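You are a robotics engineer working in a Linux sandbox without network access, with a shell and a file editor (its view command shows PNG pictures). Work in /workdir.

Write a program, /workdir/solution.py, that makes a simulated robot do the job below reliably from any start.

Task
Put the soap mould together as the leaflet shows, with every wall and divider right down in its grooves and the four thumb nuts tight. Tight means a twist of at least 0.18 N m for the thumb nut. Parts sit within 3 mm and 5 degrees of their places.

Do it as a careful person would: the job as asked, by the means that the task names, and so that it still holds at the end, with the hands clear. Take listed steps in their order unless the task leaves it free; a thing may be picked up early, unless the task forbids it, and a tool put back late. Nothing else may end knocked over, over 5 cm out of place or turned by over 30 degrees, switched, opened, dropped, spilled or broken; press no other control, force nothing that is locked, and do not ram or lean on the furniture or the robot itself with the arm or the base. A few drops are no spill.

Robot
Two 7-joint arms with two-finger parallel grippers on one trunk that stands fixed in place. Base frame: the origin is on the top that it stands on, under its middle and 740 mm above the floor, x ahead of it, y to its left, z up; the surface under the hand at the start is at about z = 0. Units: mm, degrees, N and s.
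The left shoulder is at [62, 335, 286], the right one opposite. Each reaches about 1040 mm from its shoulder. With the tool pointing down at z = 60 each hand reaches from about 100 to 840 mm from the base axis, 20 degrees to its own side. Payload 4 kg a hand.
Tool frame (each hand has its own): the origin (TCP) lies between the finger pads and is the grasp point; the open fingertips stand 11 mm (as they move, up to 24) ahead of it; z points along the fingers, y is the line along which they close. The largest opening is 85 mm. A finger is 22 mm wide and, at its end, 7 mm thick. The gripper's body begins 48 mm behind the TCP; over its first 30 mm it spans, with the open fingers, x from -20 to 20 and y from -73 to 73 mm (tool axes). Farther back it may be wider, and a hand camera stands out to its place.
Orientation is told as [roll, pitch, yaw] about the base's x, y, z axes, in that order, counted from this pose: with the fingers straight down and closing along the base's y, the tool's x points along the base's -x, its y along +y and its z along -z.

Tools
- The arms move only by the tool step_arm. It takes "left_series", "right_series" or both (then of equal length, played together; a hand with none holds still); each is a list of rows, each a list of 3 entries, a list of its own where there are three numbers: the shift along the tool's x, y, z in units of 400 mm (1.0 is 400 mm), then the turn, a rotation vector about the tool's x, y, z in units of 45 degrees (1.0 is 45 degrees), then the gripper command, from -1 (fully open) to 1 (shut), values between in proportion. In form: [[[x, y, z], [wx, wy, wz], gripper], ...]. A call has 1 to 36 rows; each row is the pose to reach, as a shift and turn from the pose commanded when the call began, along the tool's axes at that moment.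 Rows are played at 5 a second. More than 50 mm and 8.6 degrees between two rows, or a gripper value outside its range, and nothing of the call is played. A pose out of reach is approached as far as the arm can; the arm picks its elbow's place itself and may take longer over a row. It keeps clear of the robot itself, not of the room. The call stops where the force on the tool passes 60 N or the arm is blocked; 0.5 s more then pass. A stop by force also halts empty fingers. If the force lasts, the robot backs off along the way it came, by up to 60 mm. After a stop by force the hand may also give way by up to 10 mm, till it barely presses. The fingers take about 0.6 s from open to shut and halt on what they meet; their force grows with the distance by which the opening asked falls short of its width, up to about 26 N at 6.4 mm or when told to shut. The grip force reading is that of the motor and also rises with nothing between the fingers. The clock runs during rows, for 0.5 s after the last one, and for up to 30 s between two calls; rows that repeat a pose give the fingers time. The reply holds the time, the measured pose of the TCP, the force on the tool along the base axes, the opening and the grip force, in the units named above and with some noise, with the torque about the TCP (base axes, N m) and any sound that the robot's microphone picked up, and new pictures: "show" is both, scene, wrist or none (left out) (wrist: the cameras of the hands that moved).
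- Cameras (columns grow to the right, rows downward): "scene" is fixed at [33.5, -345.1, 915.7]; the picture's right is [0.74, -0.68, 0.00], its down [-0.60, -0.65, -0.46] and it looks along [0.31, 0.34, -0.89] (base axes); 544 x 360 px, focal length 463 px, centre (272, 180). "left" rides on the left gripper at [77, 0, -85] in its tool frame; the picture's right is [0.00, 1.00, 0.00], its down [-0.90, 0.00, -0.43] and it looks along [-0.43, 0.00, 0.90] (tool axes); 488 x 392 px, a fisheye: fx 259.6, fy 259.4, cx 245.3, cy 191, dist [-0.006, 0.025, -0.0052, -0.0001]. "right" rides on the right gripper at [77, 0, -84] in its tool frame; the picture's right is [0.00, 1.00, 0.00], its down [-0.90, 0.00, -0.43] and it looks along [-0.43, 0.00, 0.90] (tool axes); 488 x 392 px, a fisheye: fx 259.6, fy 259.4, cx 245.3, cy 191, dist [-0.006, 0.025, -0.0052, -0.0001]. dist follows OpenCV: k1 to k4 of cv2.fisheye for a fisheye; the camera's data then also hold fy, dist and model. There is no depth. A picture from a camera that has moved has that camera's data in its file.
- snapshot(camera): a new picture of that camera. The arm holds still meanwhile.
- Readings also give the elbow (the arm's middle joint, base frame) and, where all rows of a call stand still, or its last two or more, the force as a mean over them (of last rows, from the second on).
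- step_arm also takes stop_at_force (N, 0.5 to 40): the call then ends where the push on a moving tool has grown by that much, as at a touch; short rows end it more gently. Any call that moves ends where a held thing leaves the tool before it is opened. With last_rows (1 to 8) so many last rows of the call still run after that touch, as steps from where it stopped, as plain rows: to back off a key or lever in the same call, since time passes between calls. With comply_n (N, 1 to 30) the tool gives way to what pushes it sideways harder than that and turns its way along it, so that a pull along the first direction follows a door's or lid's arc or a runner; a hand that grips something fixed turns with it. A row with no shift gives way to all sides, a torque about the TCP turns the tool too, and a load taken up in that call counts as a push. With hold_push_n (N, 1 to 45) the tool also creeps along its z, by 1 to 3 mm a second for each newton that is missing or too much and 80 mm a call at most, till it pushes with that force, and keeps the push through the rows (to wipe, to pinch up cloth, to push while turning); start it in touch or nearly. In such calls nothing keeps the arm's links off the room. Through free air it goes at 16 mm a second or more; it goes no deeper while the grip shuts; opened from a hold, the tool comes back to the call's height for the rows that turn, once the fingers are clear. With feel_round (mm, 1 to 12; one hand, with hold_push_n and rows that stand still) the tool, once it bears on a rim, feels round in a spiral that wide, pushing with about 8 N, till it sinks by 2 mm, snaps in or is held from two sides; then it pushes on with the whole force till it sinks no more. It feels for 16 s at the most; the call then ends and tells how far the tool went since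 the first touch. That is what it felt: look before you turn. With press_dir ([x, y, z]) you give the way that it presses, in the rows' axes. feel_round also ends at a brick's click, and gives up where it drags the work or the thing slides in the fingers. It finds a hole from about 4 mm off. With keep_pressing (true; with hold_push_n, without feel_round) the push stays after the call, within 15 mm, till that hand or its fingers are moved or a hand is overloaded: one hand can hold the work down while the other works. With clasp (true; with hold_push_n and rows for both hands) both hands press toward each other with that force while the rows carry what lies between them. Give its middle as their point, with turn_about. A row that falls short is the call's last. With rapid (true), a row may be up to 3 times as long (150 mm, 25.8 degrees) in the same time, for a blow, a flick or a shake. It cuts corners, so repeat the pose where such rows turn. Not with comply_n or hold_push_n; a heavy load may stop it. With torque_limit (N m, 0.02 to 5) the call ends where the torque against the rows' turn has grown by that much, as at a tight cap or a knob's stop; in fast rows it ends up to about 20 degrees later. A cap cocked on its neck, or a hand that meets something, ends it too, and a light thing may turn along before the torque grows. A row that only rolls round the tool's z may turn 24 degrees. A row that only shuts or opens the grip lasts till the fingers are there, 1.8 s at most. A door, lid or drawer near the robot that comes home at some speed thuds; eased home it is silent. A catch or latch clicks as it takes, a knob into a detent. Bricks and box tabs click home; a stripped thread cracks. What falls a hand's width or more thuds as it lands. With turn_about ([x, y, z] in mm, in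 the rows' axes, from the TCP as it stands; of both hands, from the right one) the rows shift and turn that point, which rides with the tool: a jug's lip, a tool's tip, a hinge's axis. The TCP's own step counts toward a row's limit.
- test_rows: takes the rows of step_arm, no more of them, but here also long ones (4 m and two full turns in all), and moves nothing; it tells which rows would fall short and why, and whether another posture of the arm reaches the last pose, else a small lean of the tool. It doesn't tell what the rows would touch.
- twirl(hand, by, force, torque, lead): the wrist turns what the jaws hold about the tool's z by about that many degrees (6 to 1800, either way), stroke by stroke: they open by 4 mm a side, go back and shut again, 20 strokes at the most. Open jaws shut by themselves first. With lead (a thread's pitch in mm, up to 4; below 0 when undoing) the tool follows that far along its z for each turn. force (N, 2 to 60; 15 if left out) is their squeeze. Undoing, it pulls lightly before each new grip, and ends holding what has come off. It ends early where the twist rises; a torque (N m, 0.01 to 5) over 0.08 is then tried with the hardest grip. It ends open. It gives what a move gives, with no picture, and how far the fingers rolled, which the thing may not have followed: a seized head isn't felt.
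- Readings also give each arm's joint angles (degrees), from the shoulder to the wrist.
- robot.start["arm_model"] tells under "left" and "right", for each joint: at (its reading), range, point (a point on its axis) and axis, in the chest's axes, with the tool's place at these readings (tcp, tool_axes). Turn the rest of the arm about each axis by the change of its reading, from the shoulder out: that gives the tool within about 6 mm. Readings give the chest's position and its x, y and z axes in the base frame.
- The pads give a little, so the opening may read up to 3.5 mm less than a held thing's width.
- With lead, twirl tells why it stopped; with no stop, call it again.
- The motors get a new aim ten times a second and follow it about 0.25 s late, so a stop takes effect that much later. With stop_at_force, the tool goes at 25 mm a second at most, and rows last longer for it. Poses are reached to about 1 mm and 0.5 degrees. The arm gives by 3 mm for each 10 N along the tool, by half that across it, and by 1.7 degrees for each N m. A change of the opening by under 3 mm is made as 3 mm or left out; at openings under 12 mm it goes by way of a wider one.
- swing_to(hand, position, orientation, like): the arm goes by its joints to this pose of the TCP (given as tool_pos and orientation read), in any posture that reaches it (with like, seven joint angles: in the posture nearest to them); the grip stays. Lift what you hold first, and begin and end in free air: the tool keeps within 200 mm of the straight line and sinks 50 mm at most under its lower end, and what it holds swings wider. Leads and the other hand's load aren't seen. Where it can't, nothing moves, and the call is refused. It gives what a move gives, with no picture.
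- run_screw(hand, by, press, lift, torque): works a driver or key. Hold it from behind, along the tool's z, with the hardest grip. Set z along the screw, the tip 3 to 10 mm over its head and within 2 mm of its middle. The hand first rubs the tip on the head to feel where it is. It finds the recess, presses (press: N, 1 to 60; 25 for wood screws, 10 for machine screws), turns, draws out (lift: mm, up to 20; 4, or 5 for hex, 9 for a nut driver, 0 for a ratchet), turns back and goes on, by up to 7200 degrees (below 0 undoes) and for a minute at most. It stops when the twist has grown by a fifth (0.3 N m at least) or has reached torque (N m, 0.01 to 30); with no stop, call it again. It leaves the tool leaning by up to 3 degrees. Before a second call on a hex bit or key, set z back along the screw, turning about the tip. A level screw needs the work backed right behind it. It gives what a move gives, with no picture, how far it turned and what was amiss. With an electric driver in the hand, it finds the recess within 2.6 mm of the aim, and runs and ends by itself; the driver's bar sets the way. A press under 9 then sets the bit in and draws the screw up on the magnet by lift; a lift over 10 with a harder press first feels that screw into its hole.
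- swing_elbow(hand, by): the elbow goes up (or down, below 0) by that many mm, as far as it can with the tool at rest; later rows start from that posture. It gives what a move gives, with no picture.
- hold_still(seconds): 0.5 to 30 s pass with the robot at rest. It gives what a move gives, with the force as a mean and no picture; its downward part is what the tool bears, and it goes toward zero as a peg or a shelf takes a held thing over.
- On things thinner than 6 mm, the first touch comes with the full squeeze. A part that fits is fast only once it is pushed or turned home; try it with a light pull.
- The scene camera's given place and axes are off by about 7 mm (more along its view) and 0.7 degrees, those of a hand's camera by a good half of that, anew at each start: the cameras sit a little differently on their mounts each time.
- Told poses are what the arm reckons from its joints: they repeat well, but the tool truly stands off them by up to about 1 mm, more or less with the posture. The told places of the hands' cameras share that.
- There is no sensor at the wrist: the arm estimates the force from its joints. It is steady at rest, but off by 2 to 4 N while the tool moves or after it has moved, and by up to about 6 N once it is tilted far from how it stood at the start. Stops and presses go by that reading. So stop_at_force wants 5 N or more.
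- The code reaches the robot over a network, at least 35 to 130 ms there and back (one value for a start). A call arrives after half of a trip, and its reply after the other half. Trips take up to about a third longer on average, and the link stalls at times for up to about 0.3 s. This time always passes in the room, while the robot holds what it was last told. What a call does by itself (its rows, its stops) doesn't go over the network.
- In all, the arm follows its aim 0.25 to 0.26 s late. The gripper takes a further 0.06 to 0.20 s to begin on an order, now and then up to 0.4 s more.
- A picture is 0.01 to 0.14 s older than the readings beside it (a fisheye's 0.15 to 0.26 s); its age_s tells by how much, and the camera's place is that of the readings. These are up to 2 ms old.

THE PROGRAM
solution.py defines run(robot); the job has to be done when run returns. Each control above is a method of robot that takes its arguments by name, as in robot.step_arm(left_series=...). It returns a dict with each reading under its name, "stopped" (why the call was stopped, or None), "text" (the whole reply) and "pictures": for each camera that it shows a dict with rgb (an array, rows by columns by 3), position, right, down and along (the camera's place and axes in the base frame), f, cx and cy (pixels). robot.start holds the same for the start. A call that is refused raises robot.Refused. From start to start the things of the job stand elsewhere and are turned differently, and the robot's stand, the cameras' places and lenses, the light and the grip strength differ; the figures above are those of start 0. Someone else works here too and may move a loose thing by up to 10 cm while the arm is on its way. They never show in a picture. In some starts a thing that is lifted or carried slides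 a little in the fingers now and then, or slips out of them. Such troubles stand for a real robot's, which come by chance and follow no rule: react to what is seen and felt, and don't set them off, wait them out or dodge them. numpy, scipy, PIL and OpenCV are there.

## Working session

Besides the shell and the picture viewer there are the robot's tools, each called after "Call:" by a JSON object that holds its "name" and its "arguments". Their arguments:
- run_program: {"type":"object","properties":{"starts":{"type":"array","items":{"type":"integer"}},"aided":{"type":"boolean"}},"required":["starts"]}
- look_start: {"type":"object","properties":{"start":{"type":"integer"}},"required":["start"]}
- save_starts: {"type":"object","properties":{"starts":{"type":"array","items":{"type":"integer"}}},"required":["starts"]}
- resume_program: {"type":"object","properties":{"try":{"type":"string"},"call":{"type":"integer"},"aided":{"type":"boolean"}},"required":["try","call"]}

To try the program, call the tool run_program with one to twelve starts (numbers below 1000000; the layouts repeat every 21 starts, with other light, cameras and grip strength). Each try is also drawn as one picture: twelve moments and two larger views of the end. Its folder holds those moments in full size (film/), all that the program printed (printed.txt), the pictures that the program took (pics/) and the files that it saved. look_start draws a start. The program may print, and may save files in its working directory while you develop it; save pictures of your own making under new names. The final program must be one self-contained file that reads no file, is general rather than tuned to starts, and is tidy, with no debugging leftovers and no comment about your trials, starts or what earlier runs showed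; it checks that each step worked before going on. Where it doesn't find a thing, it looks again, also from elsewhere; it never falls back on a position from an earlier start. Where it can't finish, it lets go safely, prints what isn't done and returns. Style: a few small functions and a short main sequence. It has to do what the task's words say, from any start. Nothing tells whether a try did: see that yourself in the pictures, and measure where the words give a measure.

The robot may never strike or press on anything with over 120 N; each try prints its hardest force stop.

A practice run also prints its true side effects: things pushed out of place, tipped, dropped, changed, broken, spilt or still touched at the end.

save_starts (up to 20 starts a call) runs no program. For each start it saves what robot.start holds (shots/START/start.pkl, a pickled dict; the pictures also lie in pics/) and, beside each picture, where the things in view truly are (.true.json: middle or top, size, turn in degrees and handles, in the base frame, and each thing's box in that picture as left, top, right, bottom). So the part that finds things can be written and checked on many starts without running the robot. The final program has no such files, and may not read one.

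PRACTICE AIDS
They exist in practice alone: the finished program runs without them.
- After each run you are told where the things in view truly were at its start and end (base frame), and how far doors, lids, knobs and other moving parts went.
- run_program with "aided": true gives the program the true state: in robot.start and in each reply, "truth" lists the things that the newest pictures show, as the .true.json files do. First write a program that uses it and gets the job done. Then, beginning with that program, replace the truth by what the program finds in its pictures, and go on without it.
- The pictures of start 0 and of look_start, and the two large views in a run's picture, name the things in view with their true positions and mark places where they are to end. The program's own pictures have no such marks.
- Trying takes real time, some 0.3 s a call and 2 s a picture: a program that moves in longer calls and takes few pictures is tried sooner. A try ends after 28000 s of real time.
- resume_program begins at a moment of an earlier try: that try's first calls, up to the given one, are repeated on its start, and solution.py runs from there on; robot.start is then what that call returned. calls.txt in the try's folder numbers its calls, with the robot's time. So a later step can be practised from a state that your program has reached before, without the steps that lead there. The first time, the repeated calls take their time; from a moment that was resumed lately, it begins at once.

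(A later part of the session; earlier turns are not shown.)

```bash
cd /workdir && cat src/c_vision.py src/d_hand.py
```

```text
# ---------------------------------------------------------------- finding things in pictures

class View:
    """A picture from a hand's camera."""

    def __init__(self, picture, hand):
        self.data, self.hand, self.rgb = picture, hand, picture["rgb"]
        self.told = camera_pose(picture)
        self.tool, self.opening = self.told @ inv(hand.camera), hand.opening

    @property
    def pose(self):
        return self.told @ self.hand.mount

    def spread(self, angle):
        return angle * np.polyval([*self.data["dist"][::-1], 1], angle ** 2).astype(angle.dtype)

    def pixels(self, points):
        """Where points that are given in the camera's axes fall in the picture."""
        r = np.hypot(points[..., 0], points[..., 1]) + 1e-6
        gain = self.spread(np.arctan2(r, points[..., 2])) / r
        d = self.data
        return np.stack([d["f"] * gain * points[..., 0] + d["cx"], d["fy"] * gain * points[..., 1] + d["cy"]], -1)

    def project(self, points):
        return self.pixels(apply(inv(self.pose), points))

    def rays(self, pixels):
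        xy = (pixels - [self.data["cx"], self.data["cy"]]) / [self.data["f"], self.data["fy"]]
        r, table = norm(xy, axis=-1, keepdims=True) + 1e-9, np.linspace(0, 1.5, 150)
        angle = np.interp(r, self.spread(table), table)
        return np.concatenate([xy / r * np.sin(angle), np.cos(angle)], -1) @ self.pose[:3, :3].T

    def inside(self, pixels):
        off = pixels - np.float32(self.rgb.shape[1::-1]) / 2
        return (abs(off[..., 0]) < self.rgb.shape[1] / 2 - 5) & (abs(off[..., 1]) < self.rgb.shape[0] / 2 - 5) & ((off ** 2).sum(-1) < 275 ** 2)

    def cast(self, rays, solids):
        """How many of its own lengths each ray goes before it meets a solid or the hand."""
        nearest = np.full(len(rays), np.inf)
        for shape, T in [*solids, (gripper(self.opening), self.tool)]:
            eye, local = apply(inv(T), self.pose[:3, 3]), (rays @ T[:3, :3] + 1e-9).T
            for low, high in shape.boxes:
                a, b = (low + 0.3 - eye)[:, None] / local, (high - 0.3 - eye)[:, None] / local
                near, far = np.minimum(a, b).max(0), np.maximum(a, b).min(0)
                nearest = np.where((0 < near) & (near < far), np.minimum(near, nearest), nearest)
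        return nearest

    def depths(self, solids):
        """The distance to the solids, for each block of 4 x 4 pixels."""
        grid = np.stack(np.meshgrid(np.arange(1.5, self.rgb.shape[1], 4), np.arange(1.5, self.rgb.shape[0], 4)), -1)
        return self.cast(self.rays(grid).reshape(-1, 3), solids).reshape(grid.shape[:2])

    def tints(self):
        r, g, b = np.log(cv2.GaussianBlur(self.rgb.astype(np.float32), (0, 0), 0.6) + 4).transpose(2, 0, 1)
        return np.stack([r - g, g - b, g], -1)

    @cached_property
    def colours(self):
        """For each colour, how well each pixel has it (0 to 255). In glare, pixels may be redder than they look."""
        tints = self.tints() - self.hand.board_tint
        glare = (self.rgb > 243) * np.float32([0.25, 0.3, 0.3])
        misses = [(np.maximum(low - tints - glare, tints - high) / [0.05, 0.06, 0.2]).max(-1) for low, high in COLOURS]
        misses[BRASS] = np.minimum(misses[BRASS], np.maximum(misses[SHINE], 0.25))
        return np.uint8(255 * np.clip(1 - np.array(misses[:SHINE]), 0, 1))

    @cached_property
    def outlines(self):
        """Which pixels lie on an edge, and which way the edge runs."""
        smooth = cv2.GaussianBlur(self.rgb.astype(np.float32), (0, 0), 0.8)
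        dx, dy = (cv2.Sobel(smooth, cv2.CV_32F, i, 1 - i) for i in (1, 0))
        channel = (dx ** 2 + dy ** 2).argmax(-1)[..., None]
        dx, dy = (np.take_along_axis(d, channel, -1)[..., 0] for d in (dx, dy))
        return cv2.Canny(np.int16(dx), np.int16(dy), 22, 40, L2gradient=True) > 0, np.float16(np.arctan2(dx, -dy) % np.pi)

    @cached_property
    def edge_gaps(self):
        """For eight directions, the distance (in eighths of a pixel) to the nearest edge that runs that way."""
        edge, angle = self.outlines
        others = [~edge | (abs((angle - k * np.pi / 8 + np.pi / 2) % np.pi - np.pi / 2) > 0.33) for k in range(8)]
        return np.uint8([np.minimum(8 * cv2.distanceTransform(np.uint8(o), cv2.DIST_L2, 3), 255) for o in others])

    def trace(self, points, directions, reach):
        """The edge nearest to each point, to a fraction of a pixel: its place, its normal and its strength."""
        start = self.project(points)
        along = self.project(points + directions) - start
        along /= norm(along, axis=1, keepdims=True) + 1e-9
        across = along[:, ::-1] * [-1, 1]
        steps = np.arange(-reach - 1, reach + 1.01, 0.25)
        lines = [np.float32(start[:, None] + across[:, None] * steps[:, None] + k * along[:, None]) for k in (-1.2, 0, 1.2)]
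        profile = sum(cv2.remap(np.float32(self.rgb), line, None, cv2.INTER_CUBIC) for line in lines) / 3
        slope, steps = norm(profile[:, 4:] - profile[:, :-4], axis=2), steps[3:-3]
        before, here, after = slope[:, :-2], slope[:, 1:-1], slope[:, 2:]
        peaks = here * (here >= before) * (here >= after)
        best = np.arange(len(points)), (peaks * np.exp(-0.5 * (steps / reach) ** 2)).argmax(1)
        offset = steps[best[1]] + np.clip(0.125 * (before - after)[best] / ((before - 2 * here + after)[best] - 1e-9), -0.25, 0.25)
        return start + across * offset[:, None], across, peaks[best]


def camera_pose(picture):
    T = at(*picture["position"])
    T[:3, :3] = Rotation.from_matrix(np.transpose([picture[axis] for axis in ("right", "down", "along")])).as_matrix()
    return T


def face_widths(edges, eyes):
    """How wide, in pixels, the two faces at each edge point look from each eye; below zero for a face turned away."""
    sight = eyes[..., None, :] - edges[:, 0]
    scale = 260 / (sight ** 2).sum(-1)
    return (sight * edges[:, 2]).sum(-1) * scale, (sight * edges[:, 3]).sum(-1) * scale


def match(shape, T, view, reach, solids):
    """The shape's edge points that are in sight, the edges found near them, and how far to trust each."""
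    points, eye = apply(T, shape.edges[:, 0]), view.pose[:3, 3]
    widths = np.array(face_widths(shape.edges, apply(inv(T), eye)))
    seen = (widths.max(0) > 0) & view.inside(view.project(points))
    seen[seen] = view.cast(points[seen] - eye, [(shape, T), *solids]) > 0.995
    if not seen.any():
        return np.zeros((0, 3)), np.zeros((0, 2)), np.zeros((0, 2)), np.zeros(0), np.zeros(0)
    found, across, strength = view.trace(points[seen], shape.edges[seen, 1] @ T[:3, :3].T / 4, reach)
    crowded = ((widths > 0.5) & (widths < 2.5)).any(0)[seen]
    return shape.edges[seen, 0], found, across, np.where(crowded, 0.2, 1.0), np.clip((strength - 3) / 12, 0, 1)


def robust_solve(residuals, weights, spread, scale):
    x = np.zeros(len(spread))
    start = residuals(x)
    slopes = np.stack([(residuals(0.01 * e) - start) / 0.01 for e in np.eye(len(x))], 1)
    prior = np.diag(np.maximum(spread, 1e-5) ** -2.0)
    for _ in range(8):
        w = weights / (1 + ((start + slopes @ x) / scale) ** 2)
        x = -np.linalg.solve(slopes.T @ (slopes * w[:, None]) + prior, slopes.T @ (w * start))
    return x, start + slopes @ x


def fit(shape, T, views, spread, solids=(), reaches=(3, 2, 1.5), calibrate=False):
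    """Fits the pose, and if asked the camera's mount too, to the edges. Also tells what share of them was found."""
    hand, quality = views[0].hand, 0.0
    for reach in reaches:
        found = [match(shape, T, view, reach, solids) for view in views]
        trust, strength = (np.concatenate([m[i] for m in found]) for i in (3, 4))
        if len(trust) < 8:
            return T, 0.0

        def residuals(x):
            moved = [inv(view.pose @ twist(x[6:])) @ T @ twist(x[:6]) for view in views]
            return np.concatenate([((view.pixels(apply(M, m[0])) - m[1]) * m[2]).sum(1) for view, M, m in zip(views, moved, found)])

        x, left = robust_solve(residuals, trust * strength, np.r_[spread, np.repeat([5.0, 1.0], 3) * calibrate], reach / 4)
        T, quality = T @ twist(x[:6]), np.average(strength * (abs(left) < 0.8), weights=trust)
        if calibrate:
            hand.mount = hand.mount @ twist(x[6:])
    return T, quality


def likeness(shape, poses, views, depths, blur, count=100):
    """How well the shape's edges and colours show at each pose: up to 1, and below 0 for poses that are belied."""
    if len(poses) > 1000:
        return np.concatenate([likeness(shape, some, views, depths, blur, count) for some in np.array_split(poses, 2)])
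    length = np.cumsum(norm(shape.edges[:, 1], axis=1) ** 0.7)
    chosen = np.unique(np.searchsorted(length, np.linspace(0, length[-1], count)))
    edges, colours = np.float32(shape.edges[chosen]), shape.colours[chosen]
    widths = norm(edges[:, 2:], axis=2, keepdims=True)
    inset = (edges[:, 2:] / widths * np.minimum(3, widths[:, ::-1] / 2)).sum(1)
    points = np.concatenate([edges[:, 0], edges[:, 0] + edges[:, 1], edges[:, 0] - inset])
    total, seen = np.zeros((2, len(poses)))
    for view, depth in zip(views, depths):
        away = distance(view.pose, poses)
        i = np.flatnonzero(away < 600)
        local = np.float32(inv(view.pose) @ poses[i])
        turn, shift = local[:, :3, :3], local[:, None, :3, 3]
        spots = points @ turn.swapaxes(1, 2) + shift
        pixel, ahead, inner = np.split(view.pixels(spots), 3, axis=1)
        outer = pixel + (pixel - inner) * 3 / (norm(pixel - inner, axis=2, keepdims=True) + 1e-6)
        faces = np.array(face_widths(edges, -(shift @ turn)[:, 0]))
        visible, border = (faces.max(0) > 0) & view.inside(pixel) & view.inside(inner), faces.min(0) < 0
        (u, v), (iu, iv), (ou, ov) = (np.moveaxis((p * visible[..., None] + 0.5).astype(int), -1, 0) for p in (pixel, inner, outer))
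        visible &= norm(spots[:, :len(edges)], axis=2) < depth[v // 4, u // 4] - 2
        way = np.rint(np.arctan2(ahead[..., 1] - pixel[..., 1], ahead[..., 0] - pixel[..., 0]) * 8 / np.pi).astype(int) % 8
        edge = 1 / (1 + (view.edge_gaps[way, v, u] / (8 * blur)) ** 2)
        colour, beyond = view.colours[colours, iv, iu] / 255, (view.colours[colours, ov, ou] > 200) & border
        weight = visible * np.where(border, 1.0, 0.4) * (350 / np.maximum(away[i, None], 250)) ** 3
        total[i] += (weight * (0.5 * colour + edge * (0.3 + 0.9 * colour) - 0.3 * beyond - 0.7)).sum(1)
        seen[i] += weight.sum(1)
    return total / (seen + 0.1 * len(edges))


def climb(shape, poses, views, depths, spread, rounds=12, tries=40):
    """Improves each pose by random steps that get smaller."""
    for blur, scale in zip(np.geomspace(4, 1.2, rounds), np.geomspace(1, 0.15, rounds)):
        size = (len(poses), tries, 6)
        steps = RANDOM.normal(size=size) * RANDOM.choice([0, 0.25, 1], size) * spread * scale
        steps[:, 0] = 0
        options = poses[:, None] @ twist(steps)
        scores = likeness(shape, options.reshape(-1, 4, 4), views, depths, blur).reshape(size[:2])
        poses = options[np.arange(len(poses)), scores.argmax(1)]
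    return poses, scores.max(1)


def refine(shape, T, views, solids, spread):
    """The pose near T (or near one of several) that fits the pictures best, and the share of its edges that were found."""
    poses, scores = climb(shape, np.tile(T, (4, 1, 1)), views, [view.depths(solids) for view in views], np.array(spread))
    return fit(shape, poses[scores.argmax()], views, spread, solids)


def guesses(shape, view, depth, stances):
    """Turns and shifts each stance so that one of its edges lies along an edge in the picture next to its colour."""
    edge, angle = view.outlines
    v, u = np.nonzero(edge & (cv2.dilate(view.colours[shape.colour], np.ones((5, 5))) > 200))
    pixels = np.c_[u, v]
    rays = view.rays(pixels)
    floor = view.pose[:3, 3] + rays * (view.pose[2, 3] / np.maximum(-rays[:, 2:], 0.01))
    usable = np.flatnonzero(view.inside(pixels) & (depth[v // 4, u // 4] > 100) & (norm(floor - view.pose[:3, 3], axis=1) < 1.5 * view.pose[2, 3]))
    if not len(usable):
        return stances[:0]
    i = RANDOM.choice(usable, len(stances))
    edges = RANDOM.choice(shape.edges[shape.colours == shape.colour], len(stances)) @ stances[:, :3, :3].swapaxes(1, 2)
    point, way = edges[:, 0] + stances[:, :3, 3], np.float32(angle[v[i], u[i]])
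    here, ahead = (view.pose[:3, 3] + r * (point[:, 2:] - view.pose[2, 3]) / r[:, 2:] for r in (rays[i], view.rays(pixels[i] + np.c_[np.cos(way), np.sin(way)])))
    yaw = np.degrees(np.arctan2(*(ahead - here).T[1::-1]) - np.arctan2(*edges[:, 1].T[1::-1])) + RANDOM.choice([0, 180], len(i))
    return twist(np.c_[here, np.zeros((len(i), 2)), yaw]) @ twist(np.c_[-point, np.zeros((len(i), 3))]) @ stances


def standing(shape, count=4000):
    """Stances of a part as it is laid out, and how far a guess at its pose may be off."""
    height = 19 if shape is BAR else BOARD_Z
    return np.tile(at(z=height + shape.size[2] / 2), (count, 1, 1)), np.array([shape.size[0] / 12 + 2, 3, 0, 0, 0, 400 / shape.size[0]])


def tumbled(shape, count=16000):
    """Stances of a part that has fallen: on any side, level or leaning, on the table, the board or the mould."""
    leaning, reach = RANDOM.random(count) < 0.5, 400 / shape.size[0]
    roll = RANDOM.choice([0, 90, -90, 180], count) + leaning * RANDOM.uniform(-45, 45, count)
    pitch = leaning * (RANDOM.random(count) < 0.6) * RANDOM.normal(0, 5 * reach if shape is not NUT else 0, count)
    stances = twist(np.outer(pitch, np.eye(6)[4])) @ twist(np.outer(roll, np.eye(6)[3]))
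    floors = [0, BOARD_Z, BOARD_Z, BOARD_Z, 20, RIM_Z, 50, 71]
    stances[:, 2, 3] = RANDOM.choice(floors, count) - shape.lowest(stances)
    return stances, np.array([shape.size[0] / 12 + 2, 4, 4, 12, reach, reach])


def distinct(shape, poses, count):
    """The first poses that differ clearly from one another."""
    marks, chosen = apply(poses, np.diag([0, 0, 20]) if shape is NUT else np.diag(shape.size / 2)), []
    free = np.ones(len(poses), bool)
    while free.any() and len(chosen) < count:
        chosen.append(free.argmax())
        free &= norm(marks - marks[chosen[-1]], axis=2).max(1) > 15
    return poses[chosen]


def search(shape, views, solids, stances, spread, near, count=1, seeds=()):
    """Up to count poses of the shape among the known solids, with their scores. Near tells which poses may be."""
    def possible(poses, depth):
        others = solids + [(shape, T) for T, _ in found]
        return near(poses) & (clearance(shape.boxes[:1], poses, others) > -depth)

    found, depths = [], [view.depths(solids) for view in views]
    poses = np.concatenate([guesses(shape, view, depth, part) for view, depth, part in zip(views, depths, np.array_split(stances, len(views)))])
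    poses = np.array([*seeds, *poses[near(poses)]]).reshape(-1, 4, 4)
    poses = poses[np.argsort(-likeness(shape, poses, views, depths, 4, 40))[:800 * count]]
    while len(found) < count and len(poses := poses[possible(poses, 6)]):
        best, scores = climb(shape, np.array([*seeds, *distinct(shape, poses, 12)]), views, depths, spread)
        scores -= ~possible(best, 3)
        found.append((best[scores.argmax()], scores.max()))
    return found


def find_board(views):
    """The board is the rectangle round the blue that shows at its height."""
    grid = np.stack(np.meshgrid(np.arange(0, 800, 4.0), np.arange(-600, 700, 4.0), [BOARD_Z]), -1)[:, :, 0]
    blue, seen = np.zeros((2, *grid.shape[:2]))
    for view in views:
        pixel, sight = view.project(grid), view.pose[:3, 3] - grid
        visible = view.inside(pixel) & (sight[..., 2] > 0.6 * norm(sight, axis=2))
        u, v = np.moveaxis((pixel * visible[..., None] + 0.5).astype(int), -1, 0)
        visible &= np.isinf(view.depths([])[v // 4, u // 4])
        blue, seen = blue + visible * view.colours[BLUE, v, u] / 255, seen + visible
    mask = cv2.morphologyEx(np.uint8(blue > 0.4 * seen), cv2.MORPH_OPEN, np.ones((3, 3)))
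    _, labels, stats, _ = cv2.connectedComponentsWithStats(cv2.morphologyEx(mask, cv2.MORPH_CLOSE, np.ones((13, 13))))
    middle, size, yaw = cv2.minAreaRect(np.float32(grid[labels == 1 + stats[1:, 4].argmax()][:, :2]))
    half = np.r_[size, 0] / 2 + [2, 2, BOARD_Z / 2]
    return Thing(Shape("board", 2 * half, BLUE, [(-half, half)]), at(*middle, BOARD_Z / 2, yaw))


def board_tint(views):
    tints = np.concatenate([view.tints()[:200:4, ::4].reshape(-1, 3) for view in views])
    return np.median(tints[(tints[:, 0] < -0.04) & (tints[:, 2] > 3.7)], 0)


def notches_seen(shape, T, views, solids):
    """How many more of a plate's notch edges show where this pose has them than do not."""
    votes = 0.0
    for view in views:
        points, found, across, _, strength = match(shape, T, view, 2, solids)
        near = abs(((view.project(apply(T, points)) - found) * across).sum(1)) < 1.2
        votes += (2 * strength * near - 1)[(abs(points) > shape.size / 2 - 0.1).sum(1) < 2].sum()
    return votes
# ---------------------------------------------------------------- moving a hand

class Mishap(Exception):
    """A step did not work, and is to be tried again."""


class Hand:
    """An arm with its gripper and camera. While it holds a part, grip is the tool's pose in that part's axes."""

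    def __init__(self, robot, side):
        self.robot, self.side, self.sense = robot, side, 1 if side == "left" else -1
        self.shoulder = np.add(robot.start["chest position"], robot.start["arm_model"][side]["point"][1])
        self.rest = at(380, 460 * self.sense, 280, 180) @ DOWN
        self.width, self.part, self.grip, self.misses = 85.0, None, None, 0
        self.mount, self.board_tint = np.eye(4), None
        self.read(robot.start)
        self.camera = inv(self.pose) @ camera_pose(robot.start["pictures"][side])

    def read(self, reply):
        """Takes in a reply, and tells why the call was stopped, if it was."""
        self.pose = at(*reply[self.side + "_tool_pos"])
        self.pose[:3, :3] = Rotation.from_euler("xyz", reply[self.side + "_orientation"], degrees=True).as_matrix() @ DOWN[:3, :3]
        self.opening, self.aim, self.reply = reply[self.side + "_width"], self.pose, reply
        if part := self.part:
            part.pose = self.pose @ inv(self.grip)
            if self.opening < 1.5:
                self.part, part.lost = None, True
                raise Mishap(f"a {part.shape.name} slipped out of the fingers")
        return reply["stopped"]

    def rows(self, poses):
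        rows, last = [], np.zeros(3)
        for T in poses:
            shift, turn = np.split(untwist(inv(self.aim) @ T), 2)
            last = min(turn, turn - 360 * turn / (norm(turn) + 1e-9), key=lambda t: norm(t - last))
            rows.append([(shift / 400).tolist(), (last / 45).tolist(), 1 - 2 * self.width / 85])
        return {self.side + "_series": rows}

    def play(self, poses, **options):
        """Runs through the poses, and tells whether it got to the last one."""
        for i in range(0, len(poses), 36):
            stopped = self.read(self.robot.step_arm(**self.rows(poses[i:i + 36]), **options))
            lag = untwist(inv(self.pose) @ poses[i:i + 36][-1])
            if stopped or "out of reach" in self.reply["text"] or norm(lag) > 8:
                return False
            self.aim = self.pose @ twist(0.7 * lag)
        return True

    def wrist(self, T):
        return T[..., :3, 3] - WRIST * T[..., :3, 2] - self.shoulder

    def facing(self, T):
        """The tool's heading with the wrist in the middle of its range, where the camera faces outward."""
        return np.degrees(np.arctan2(self.wrist(T)[..., 1], self.wrist(T)[..., 0])) + 185 - 10 * self.sense

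    def roll(self, T):
        return (self.facing(T) - heading(T @ DOWN) + 180) % 360 - 180

    def strain(self, poses):
        """How awkward each pose is to come down to: 0 at ease, infinite out of reach."""
        stretch = abs(norm([self.wrist(poses), self.wrist(raised(poses, CARRY_Z))], axis=-1) - 483).max(0)
        roll, slant, wrist = abs(self.roll(poses)), tilt(poses @ DOWN), (self.wrist(poses) + self.shoulder)[..., :2]
        room = np.minimum(wrist[..., 0] - 20, norm(wrist - self.shoulder[:2] * [1, -1], axis=-1) - 110)  # from the trunk and the other shoulder
        cost = np.maximum(stretch - 195, 0) / 8 + np.maximum(roll - 110, 0) / 12 + slant / 15 + np.maximum(100 - room, 0) / 20
        return np.where((stretch < 227) & (roll < 155) & (slant < 75) & (room > 0), cost, np.inf)

    def path(self, goals, step=45.0):
        """Short steps from the present aim through the goals, which keep the wrist within its range."""
        courses = [np.r_[T[:3, 3], lean(T), self.facing(T) - self.roll(T)] for T in (self.aim, *goals)]
        poses = []
        for a, b in zip(courses, courses[1:]):
            count = int(np.ceil(max(norm((b - a)[:3]) / step, (norm((b - a)[3:6]) + abs(b - a)[6]) / 8.2) - 1e-6))
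            poses += [twist(c[:6]) @ turned(z=c[6]) @ DOWN for c in np.linspace(a, b, count + 1)[1:]]
        return poses or [goals[-1]]

    def route(self, goal):
        """The way to the goal: over the top of everything, unless the goal is close by."""
        if norm(untwist(inv(self.aim) @ goal)[[0, 1, 3, 4, 5]]) < 12:
            return [goal]
        return [raised(self.aim, CARRY_Z), raised(goal, CARRY_Z), goal]

    def can_reach(self, goal, *further):
        poses = self.path([*self.route(goal), *further])
        rows = self.rows(poses)[self.side + "_series"][::-(len(poses) // 36 + 1)][::-1]
        return "every row is in reach" in self.robot.test_rows(**{self.side + "_series": rows})["text"]

    def move(self, *goals):
        if not self.play([*self.path(goals), goals[-1]]):
            raise Mishap(f"the {self.side} hand did not get where it should")

    def travel(self, goal):
        self.move(*self.route(goal))

    def creep(self, *goals, step=2, force=7):
        """Moves slowly until the last goal or a touch, and tells how far short of that goal it is."""
        self.play(self.path(goals, step), stop_at_force=force)
        return distance(self.pose, goals[-1])

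    def unwind(self):
        """Turns the wrist to the middle of its range."""
        self.play([self.aim @ turned(z=angle) for angle in np.linspace(0, self.reply[self.side + "_joint angles"][6], 24)])

    def open(self, width):
        self.width = min(width, 85.0)
        self.play([self.aim])

    def let_go(self):
        self.part = None
        self.open(self.opening + ROOM)

    def rise(self, height=CARRY_Z):
        if self.pose[2, 3] < height - 5:
            self.move(raised(self.aim, height))

    def look(self):
        self.play([self.aim], show="wrist")
        self.aim = self.pose @ twist(untwist(inv(self.pose) @ self.aim).clip(-0.4, 0.4))
        return View(self.reply["pictures"][self.side], self)

    def park(self):
        if distance(self.pose, self.rest) > 10:
            self.travel(self.rest)
```

```bash
cd /workdir && cat src/e_bench.py src/f_plan.py
```

```text
# ---------------------------------------------------------------- knowing what is where

class Bench:
    """The two hands, and what has been seen of the board, the mould and the loose parts."""

    def __init__(self, robot):
        self.hands = Hand(robot, "left"), Hand(robot, "right")
        self.board, self.mould, self.stands, self.parts = None, Thing(mould_base(), None), [], []
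        self.setbacks = 0

    def other(self, hand):
        return self.hands[hand is self.hands[0]]

    def solids(self, but=None):
        return [thing for thing in (TABLE, self.board, self.mould, *self.stands, *self.parts) if thing is not but and not thing.lost]

    def covers(self, poses):
        """Which poses lie on the board, or on the table beside it or in front of it."""
        return (abs(apply(inv(at(x=-75) @ self.board.pose), poses[:, :3, 3])) < self.board.shape.size / 2 + 70)[:, :2].all(1)


def look_from(bench, hand, poses):
    bench.other(hand).park()
    hand.width = hand.width if hand.part else 85.0
    views = []
    for pose in poses:
        hand.play(hand.path(hand.route(pose)))
        views.append(hand.look())
    return views


def survey(bench):
    """Pictures of the whole bench from above, from other places after a setback."""
    views = []
    for hand, rows in zip(bench.hands, (range(120, 481, 90), range(30, -331, -90))):
        shift = RANDOM.uniform(-1, 1, 4) * [20, 40, 30, 25] * bool(bench.setbacks)
        stops = [at(*shift + [325 + 75 * (-1) ** i * hand.sense, y, 280, 180]) @ DOWN for i, y in enumerate(rows)]
        views += look_from(bench, hand, stops)
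        if hand.board_tint is None:
            hand.board_tint = board_tint(views[-len(stops):])
    return views


def look_around(bench, thing):
    """Pictures of the place where the thing was last seen, from several sides."""
    x, y = thing.pose[:2, 3]
    hand = min(bench.hands, key=lambda hand: (hand.part is None, (y - 100) * -hand.sense))
    stops = [at(max(x + dx, 250), y + dy, 240, 180) @ DOWN for dx, dy in ((-110, -90), (10, -70), (10, 70), (-110, 90))]
    return look_from(bench, hand, stops[::hand.sense])


def find_mould(bench, views):
    """Searches the pictures for the mould, which looks much the same turned end for end."""
    mould, spread = bench.mould, np.array([10, 10, 0, 0, 0, 4])
    found = search(mould.shape, views, [], np.tile(at(z=RIM_Z), (3000, 1, 1)), spread, bench.covers)
    if not found or found[0][1] < 0:
        raise Mishap("the mould is not in sight")
    before = np.eye(4) if mould.pose is None else mould.pose
    mould.pose = min(found[0][0] @ mould.shape.twins, key=lambda T: abs(heading(inv(before) @ T)))


def calibrate(bench, hand):
    """Finds how the camera sits on its mount, from pictures of the base with the wrist turned several ways."""
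    mould, stops = bench.mould, []
    for roll, y, z in ((-60, 20, 190), (0, 90, 150), (60, 0, 150), (120, 40, 190)):
        above = at(mould.pose[0, 3], mould.pose[1, 3] + y * hand.sense, z)
        stops.append(above @ turned(z=hand.facing(above @ DOWN) - roll * hand.sense) @ DOWN)
    views = look_from(bench, hand, stops)
    hand.mount = np.eye(4)
    pose = fit(mould.shape, mould.pose, views, (20, 20, 0, 0, 0, 10), reaches=(12, 8, 5, 3, 2, 1.5), calibrate=True)[0]
    if min(fit(mould.shape, pose, [view], np.zeros(6), reaches=[1.5])[1] for view in views) < 0.75:
        hand.mount = np.eye(4)
        raise Mishap("the pictures of the base do not agree")
    mould.pose = pose


def follow_mould(bench, views, solids):
    """Measures the mould's place anew. If it has been moved, looks for it, and the step begins again."""
    mould = bench.mould
    pose, quality = fit(mould.shape, mould.pose, views, (3, 3, 0, 0, 0, 1), solids, (6, 4, 3, 2, 1.5))
    if quality < 0.6:
        pose, quality = refine(mould.shape, mould.pose, views, solids, (8, 8, 0, 0, 0, 3))
    if quality < 0.5:
        find_mould(bench, survey(bench) if bench.setbacks % 2 else look_around(bench, mould))
        raise Mishap("the mould was not where it had been")
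    mould.pose = pose


def right_way_up(shape, T, before):
    """Walls and bars look the same upside down. One that lies on its side is taken not to have swung end for end."""
    if shape not in (*WALLS, BAR):
        return T
    return max(T, T @ turned(y=180), key=lambda P: P[2, 2] + 0.7 * P[:3, 0] @ before[:3, 0])


def find_parts(bench, shape, views, count):
    """Up to count parts of this shape that are not known yet: as they were laid out or, failing that, fallen."""
    found = []
    for fallen in (False, True)[shape is NUT:]:
        if len(found) < count:
            stances = tumbled(shape) if fallen else standing(shape)
            poses = search(shape, views, bench.solids() + found, *stances, bench.covers, count - len(found))
            found += [Thing(shape, T, fallen) for T, score in poses if score > 0.1]
    return found


def take_stock(bench):
    """Finds the board, the base and the parts, and calibrates both cameras."""
    for hand in bench.hands:
        hand.unwind()
    views = survey(bench)
    bench.board = find_board(views)
    find_mould(bench, views)
    for hand in bench.hands[::-1]:
        calibrate(bench, hand)
    bench.parts = []
    for shape, slots in STEPS:
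        bench.parts += find_parts(bench, shape, views, len(slots))
    bench.stands = [Thing(stand(p.shape), p.pose) for p in bench.parts if p.shape in (*DIVIDERS, BAR) and not p.fallen]


def seek(bench, shape):
    """A part of this shape. One that is lost is looked for where it was last seen, and then everywhere."""
    lost = [part for part in bench.parts if part.lost]
    known = [part for part in bench.parts if part.shape is shape and not part.lost]
    if known and not lost:
        return known[0]
    bench.parts = [part for part in bench.parts if not part.lost]
    found = find_parts(bench, shape, look_around(bench, lost[0]), 1) if lost else []
    found = found or find_parts(bench, shape, survey(bench), 1)
    if not found:
        raise Mishap(f"a {shape.name} is not in sight")
    if lost:
        found[0].pose = right_way_up(shape, found[0].pose, lost[0].pose)
    bench.parts.insert(0, found[0])
    return found[0]


def settle(shape, T, views, solids):
    """Lays a part that is nearly level quite level, on what is under it, if the pictures bear that out."""
    up = np.eye(3)[abs(T[2, :3]).argmax()] * np.sign(T[2, :3])
    level = T @ twist(np.r_[0, 0, 0, np.degrees(np.cross(up, T[2, :3]))])
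    level = level @ twist(np.r_[0, 0, 0, np.degrees(np.cross(up, level[2, :3]))])
    floor = min((0, BOARD_Z, RIM_Z - 6, RIM_Z), key=lambda z: abs(z - shape.lowest(level)))
    free = 1 - abs(up)
    level, quality = fit(shape, at(z=floor - shape.lowest(level)) @ level, views, np.r_[3 * free, 2 - 2 * free], solids, (6, 4, 3, 2, 1.5))
    return level if quality > fit(shape, T, views, np.zeros(6), solids, [1.5])[1] - 0.06 else T


def relocate(bench, part, views, solids):
    """Measures a loose part's pose from close by, also if it has been shifted."""
    shape, before = part
    stances, spread = tumbled(shape) if part.fallen else standing(shape)
    stances[::2] = at(*-before[:2, 3]) @ before
    found = search(shape, views, solids, stances, spread, lambda poses: distance(poses, before) < 130, seeds=[before])
    if not found or found[0][1] < 0.1:
        part.lost = True
        raise Mishap(f"the {shape.name} is not where it was")
    pose = fit(shape, found[0][0], views, np.minimum(spread, 3), solids, (4, 3, 2, 1.5))[0]
    if shape in WALLS or part.fallen and shape in DIVIDERS:
        other = fit(shape, pose @ turned(x=180), views, np.minimum(spread, 3), solids)[0]
        pose = other if notches_seen(shape, other, views, solids) > notches_seen(shape, pose, views, solids) + 3 else pose
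    pose = right_way_up(shape, pose, before)
    part.pose = settle(shape, pose, views, solids) if part.fallen else pose


# ---------------------------------------------------------------- choosing grips and places

def nut_grip(pitch=0, bite=8):
    return at(z=2.5) @ turned(y=pitch) @ DOWN @ at(z=bite - fingertips(27))


def plate_grips(shape, side):
    """Grips from the top (side 0), by the edges or from below. Those from the top are best in the middle."""
    width, height = shape.size[1:] if side % 180 == 0 else shape.size[:0:-1]
    deepest = min(LET_GO.get(shape, 33) - 1, height - 0.8)
    shifts = [x for x in range(-68, 69, 17) if abs(x) < shape.size[0] / 2 - 12]
    for flip, shift, pitch, share in product((0, 180)[:3 - len(shape.twins)], shifts, (0, 8, -8, 16, -16, 28, -28), (1, 0.7)):
        tips = turned(x=side) @ turned(z=flip) @ at(x=shift, z=height / 2 - share * deepest) @ turned(y=pitch) @ DOWN
        yield tips @ at(z=-fingertips(width)), width, abs(abs(shift) - 51 * bool(side)) / 6 + abs(pitch) / 5 + 10 * (1 - share) + abs(side) / 3


def grips(shape):
    """Ways to hold the shape: the tool's poses in its axes, the widths between the fingers, and how poor each way is."""
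    if shape is NUT:
        ways = [(nut_grip(pitch, bite), 27, abs(pitch) / 6 + (8 - bite) / 2) for pitch, bite in product(range(-180, 180, 15), (8, 5, 2.5))]
    else:
        ways = [way for side in (0, 90, -90, 180) for way in plate_grips(shape, side)]
    return map(np.array, zip(*ways))


def crowding(poses, widths, solids, costs):
    """Adds to the costs where a hand comes near the solids. They become infinite where it would touch."""
    costs, widths = np.array(costs), np.broadcast_to(widths, poses.shape[:-2])
    for width in np.unique(widths):
        i, boxes = (widths == width) & np.isfinite(costs), gripper(width, ROOM).boxes
        margin = clearance(boxes, poses[i] @ at(z=-6), solids)
        costs[i] += np.where(clearance(boxes, poses[i], solids) > 0.3, np.maximum(6 - margin, 0) ** 2 / 6, np.inf)
    return costs


def effort(hand, poses):
    """The cost of getting to each pose, and of being there."""
    return hand.strain(poses) + distance(poses, hand.pose) / 150 + abs(hand.roll(poses) - hand.roll(hand.pose)) / 90


def best_in_reach(bench, hands, poses, costs, back=0):
    """The cheapest hand and pose that can be reached. After setbacks chance has a say, so that other ways get tried."""
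    costs = np.array(costs) + RANDOM.random(np.shape(costs)) * max(bench.setbacks - 1, 0)
    for _ in range(40):
        h, *i = best = np.unravel_index(costs.argmin(), costs.shape)
        if np.isinf(costs[best]):
            break
        hand, pose = hands[h], poses[best[1:]]
        bench.other(hand).park()
        if hand.can_reach(pose @ at(z=-back), pose):
            return hand, *i
        costs[h] += 5 * np.exp(-norm(hand.wrist(poses) - hand.wrist(pose), axis=-1) / 80 - abs(hand.roll(poses) - hand.roll(pose)) / 90)
        costs[best] = np.inf
    return None


def placing(bench, hand, part, slots, holds, widths):
    """The poses that the part may take in the mould, and for each of them and each grip the cost of putting it there."""
    seats = combined(slots, part.shape.twins).reshape(-1, 4, 4)
    poses = combined(at(z=LET_GO.get(part.shape, 0)) @ bench.mould.pose @ seats, holds)
    costs = np.where(tilt(poses @ DOWN) < 31, hand.strain(poses) + abs(hand.roll(poses)) / 100, np.inf)
    return seats, crowding(poses, widths, bench.solids(part), costs)


def rest_stances(shape):
    """The ways in which a part can be set down, and how poor each is. A nut that leans a little rights itself."""
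    tilts, drops = np.array([*product((0, 15, -15, 90, -90), (1, 5))] if shape is NUT else [*product((0, 90, -90, 180), [1])]).T
    stances = [turned(y=a) if shape is NUT else turned(x=a) for a in tilts]
    return np.array([at(z=drop - shape.lowest(T)) @ T for T, drop in zip(stances, drops)]), abs(tilts) / 5 + 2 * (drops - 1)


def rated_grips(bench, hand, part, slots):
    """The grips, at a high cost if this hand cannot put the part in place with them, and more if it cannot even stand it up."""
    holds, widths, flaws = grips(part.shape)
    stances, awkward = rest_stances(part.shape)
    resting = combined(stances, holds)
    resting = crowding(resting, widths, [TABLE], np.where(tilt(resting @ DOWN) < 55, awkward[:, None], np.inf)).min(0).clip(0, 20)
    return holds, widths, flaws + np.minimum(placing(bench, hand, part, slots, holds, widths)[1].min(0), 30 + resting)


def choose_pick(bench, part, slots):
    """The hand, the grip and the width for picking the part up."""
    costs = []
    for hand in bench.hands:
        holds, widths, flaws = rated_grips(bench, hand, part, slots)
        poses = combined(part.pose @ part.shape.twins, holds)
        costs.append(crowding(poses, widths, bench.solids(part), np.where(tilt(poses @ DOWN) < 55, flaws + effort(hand, poses), np.inf)))
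    if not (best := best_in_reach(bench, bench.hands, poses, costs, HOVER)):
        bench.parts.sort(key=lambda other: other is part)
        raise Mishap(f"no hand can get at the {part.shape.name}")
    hand, twin, i = best
    part.pose = part.pose @ part.shape.twins[twin]
    return hand, holds[i], widths[i]


def choose_seat(bench, hand, slots):
    """The pose in the mould that the held part is to take, if the hand can put it into any of the slots."""
    seats, costs = placing(bench, hand, hand.part, slots, [hand.grip], hand.opening)
    poses = bench.mould.pose @ seats @ hand.grip
    best = best_in_reach(bench, [hand], poses, [costs[:, 0] + effort(hand, poses)])
    return best and seats[best[1]]


def choose_spot(bench, hand):
    """A tool pose that sets the held part down on a free part of the board."""
    shape, (x, y, _) = hand.part.shape, bench.board.shape.size / 2 - 25
    stances, flaws = rest_stances(shape)
    spots = raised(bench.board.pose, BOARD_Z) @ twist(RANDOM.uniform(-1, 1, (2500, 6)) * [x, y, 0, 0, 0, 180])
    others = [thing for thing in bench.solids(hand.part) if thing not in (TABLE, bench.board)]
    spots = spots[clearance(shape.boxes[:1], spots, others) > 30][:250]
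    regrips = combined(spots, twist([untwist(T) / np.repeat([1, 2], 3) for T in stances]) @ DOWN @ at(z=-25))
    access = [crowding(T, shape.size[1], others, either.strain(T)) for either in bench.hands for T in (regrips, regrips @ turned(z=180))]
    poses = combined(spots, stances @ hand.grip)
    costs = crowding(poses, hand.opening, bench.solids(hand.part), flaws + effort(hand, poses) + 2 * np.min(access, 0).clip(0, 10))
    if not (best := best_in_reach(bench, [hand], poses, [costs])):
        raise Mishap(f"there is no place to set the {shape.name} down")
    return poses[best[1:]]


def choose_meeting(bench, giver, slots):
    """The giver's pose, and the taker's grip and width, for passing the part over with the hands in a V."""
    taker, part = bench.other(giver), giver.part
    holds, widths, costs = rated_grips(bench, taker, part, slots)
    holds, (widths, costs) = combined(part.shape.twins, holds).reshape(-1, 4, 4), np.tile([widths, costs], len(part.shape.twins))
    apart = (holds @ at(z=-WRIST) - giver.grip @ at(z=-WRIST))[:, :3, 3]
    costs = np.where(abs(norm(apart, axis=1) - 400) < 120, costs, np.inf)
    costs = crowding(holds, widths, [(gripper(giver.opening, ROOM), giver.grip)], costs)
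    chosen = np.argsort(costs)[:15]
    frames = np.tile(np.eye(4), (len(chosen), 1, 1))
    for frame, i in zip(frames, chosen):
        turn = Rotation.align_vectors([apart[i] * taker.sense, -holds[i, :3, 2] - giver.grip[:3, 2]], [(0, 1, 0), (0, 0, 1)])[0]
        frame[:3] = np.c_[turn.as_matrix(), (holds[i] + giver.grip)[:3, 3] / 2]
    places = [at(x, 0, 230, yaw) @ turned(x=roll) for x, yaw, roll in product((380, 450), range(-40, 41, 20), (-15, 0, 15))]
    poses = combined(places, inv(frames))
    costs = costs[chosen] + giver.strain(poses @ giver.grip) + taker.strain(poses @ holds[chosen])
    if not (best := best_in_reach(bench, [giver], poses @ giver.grip, [costs])):
        raise Mishap(f"the {part.shape.name} cannot be passed to the other hand")
    return poses[best[1:]] @ giver.grip, holds[chosen[best[2]]], widths[chosen[best[2]]]
```

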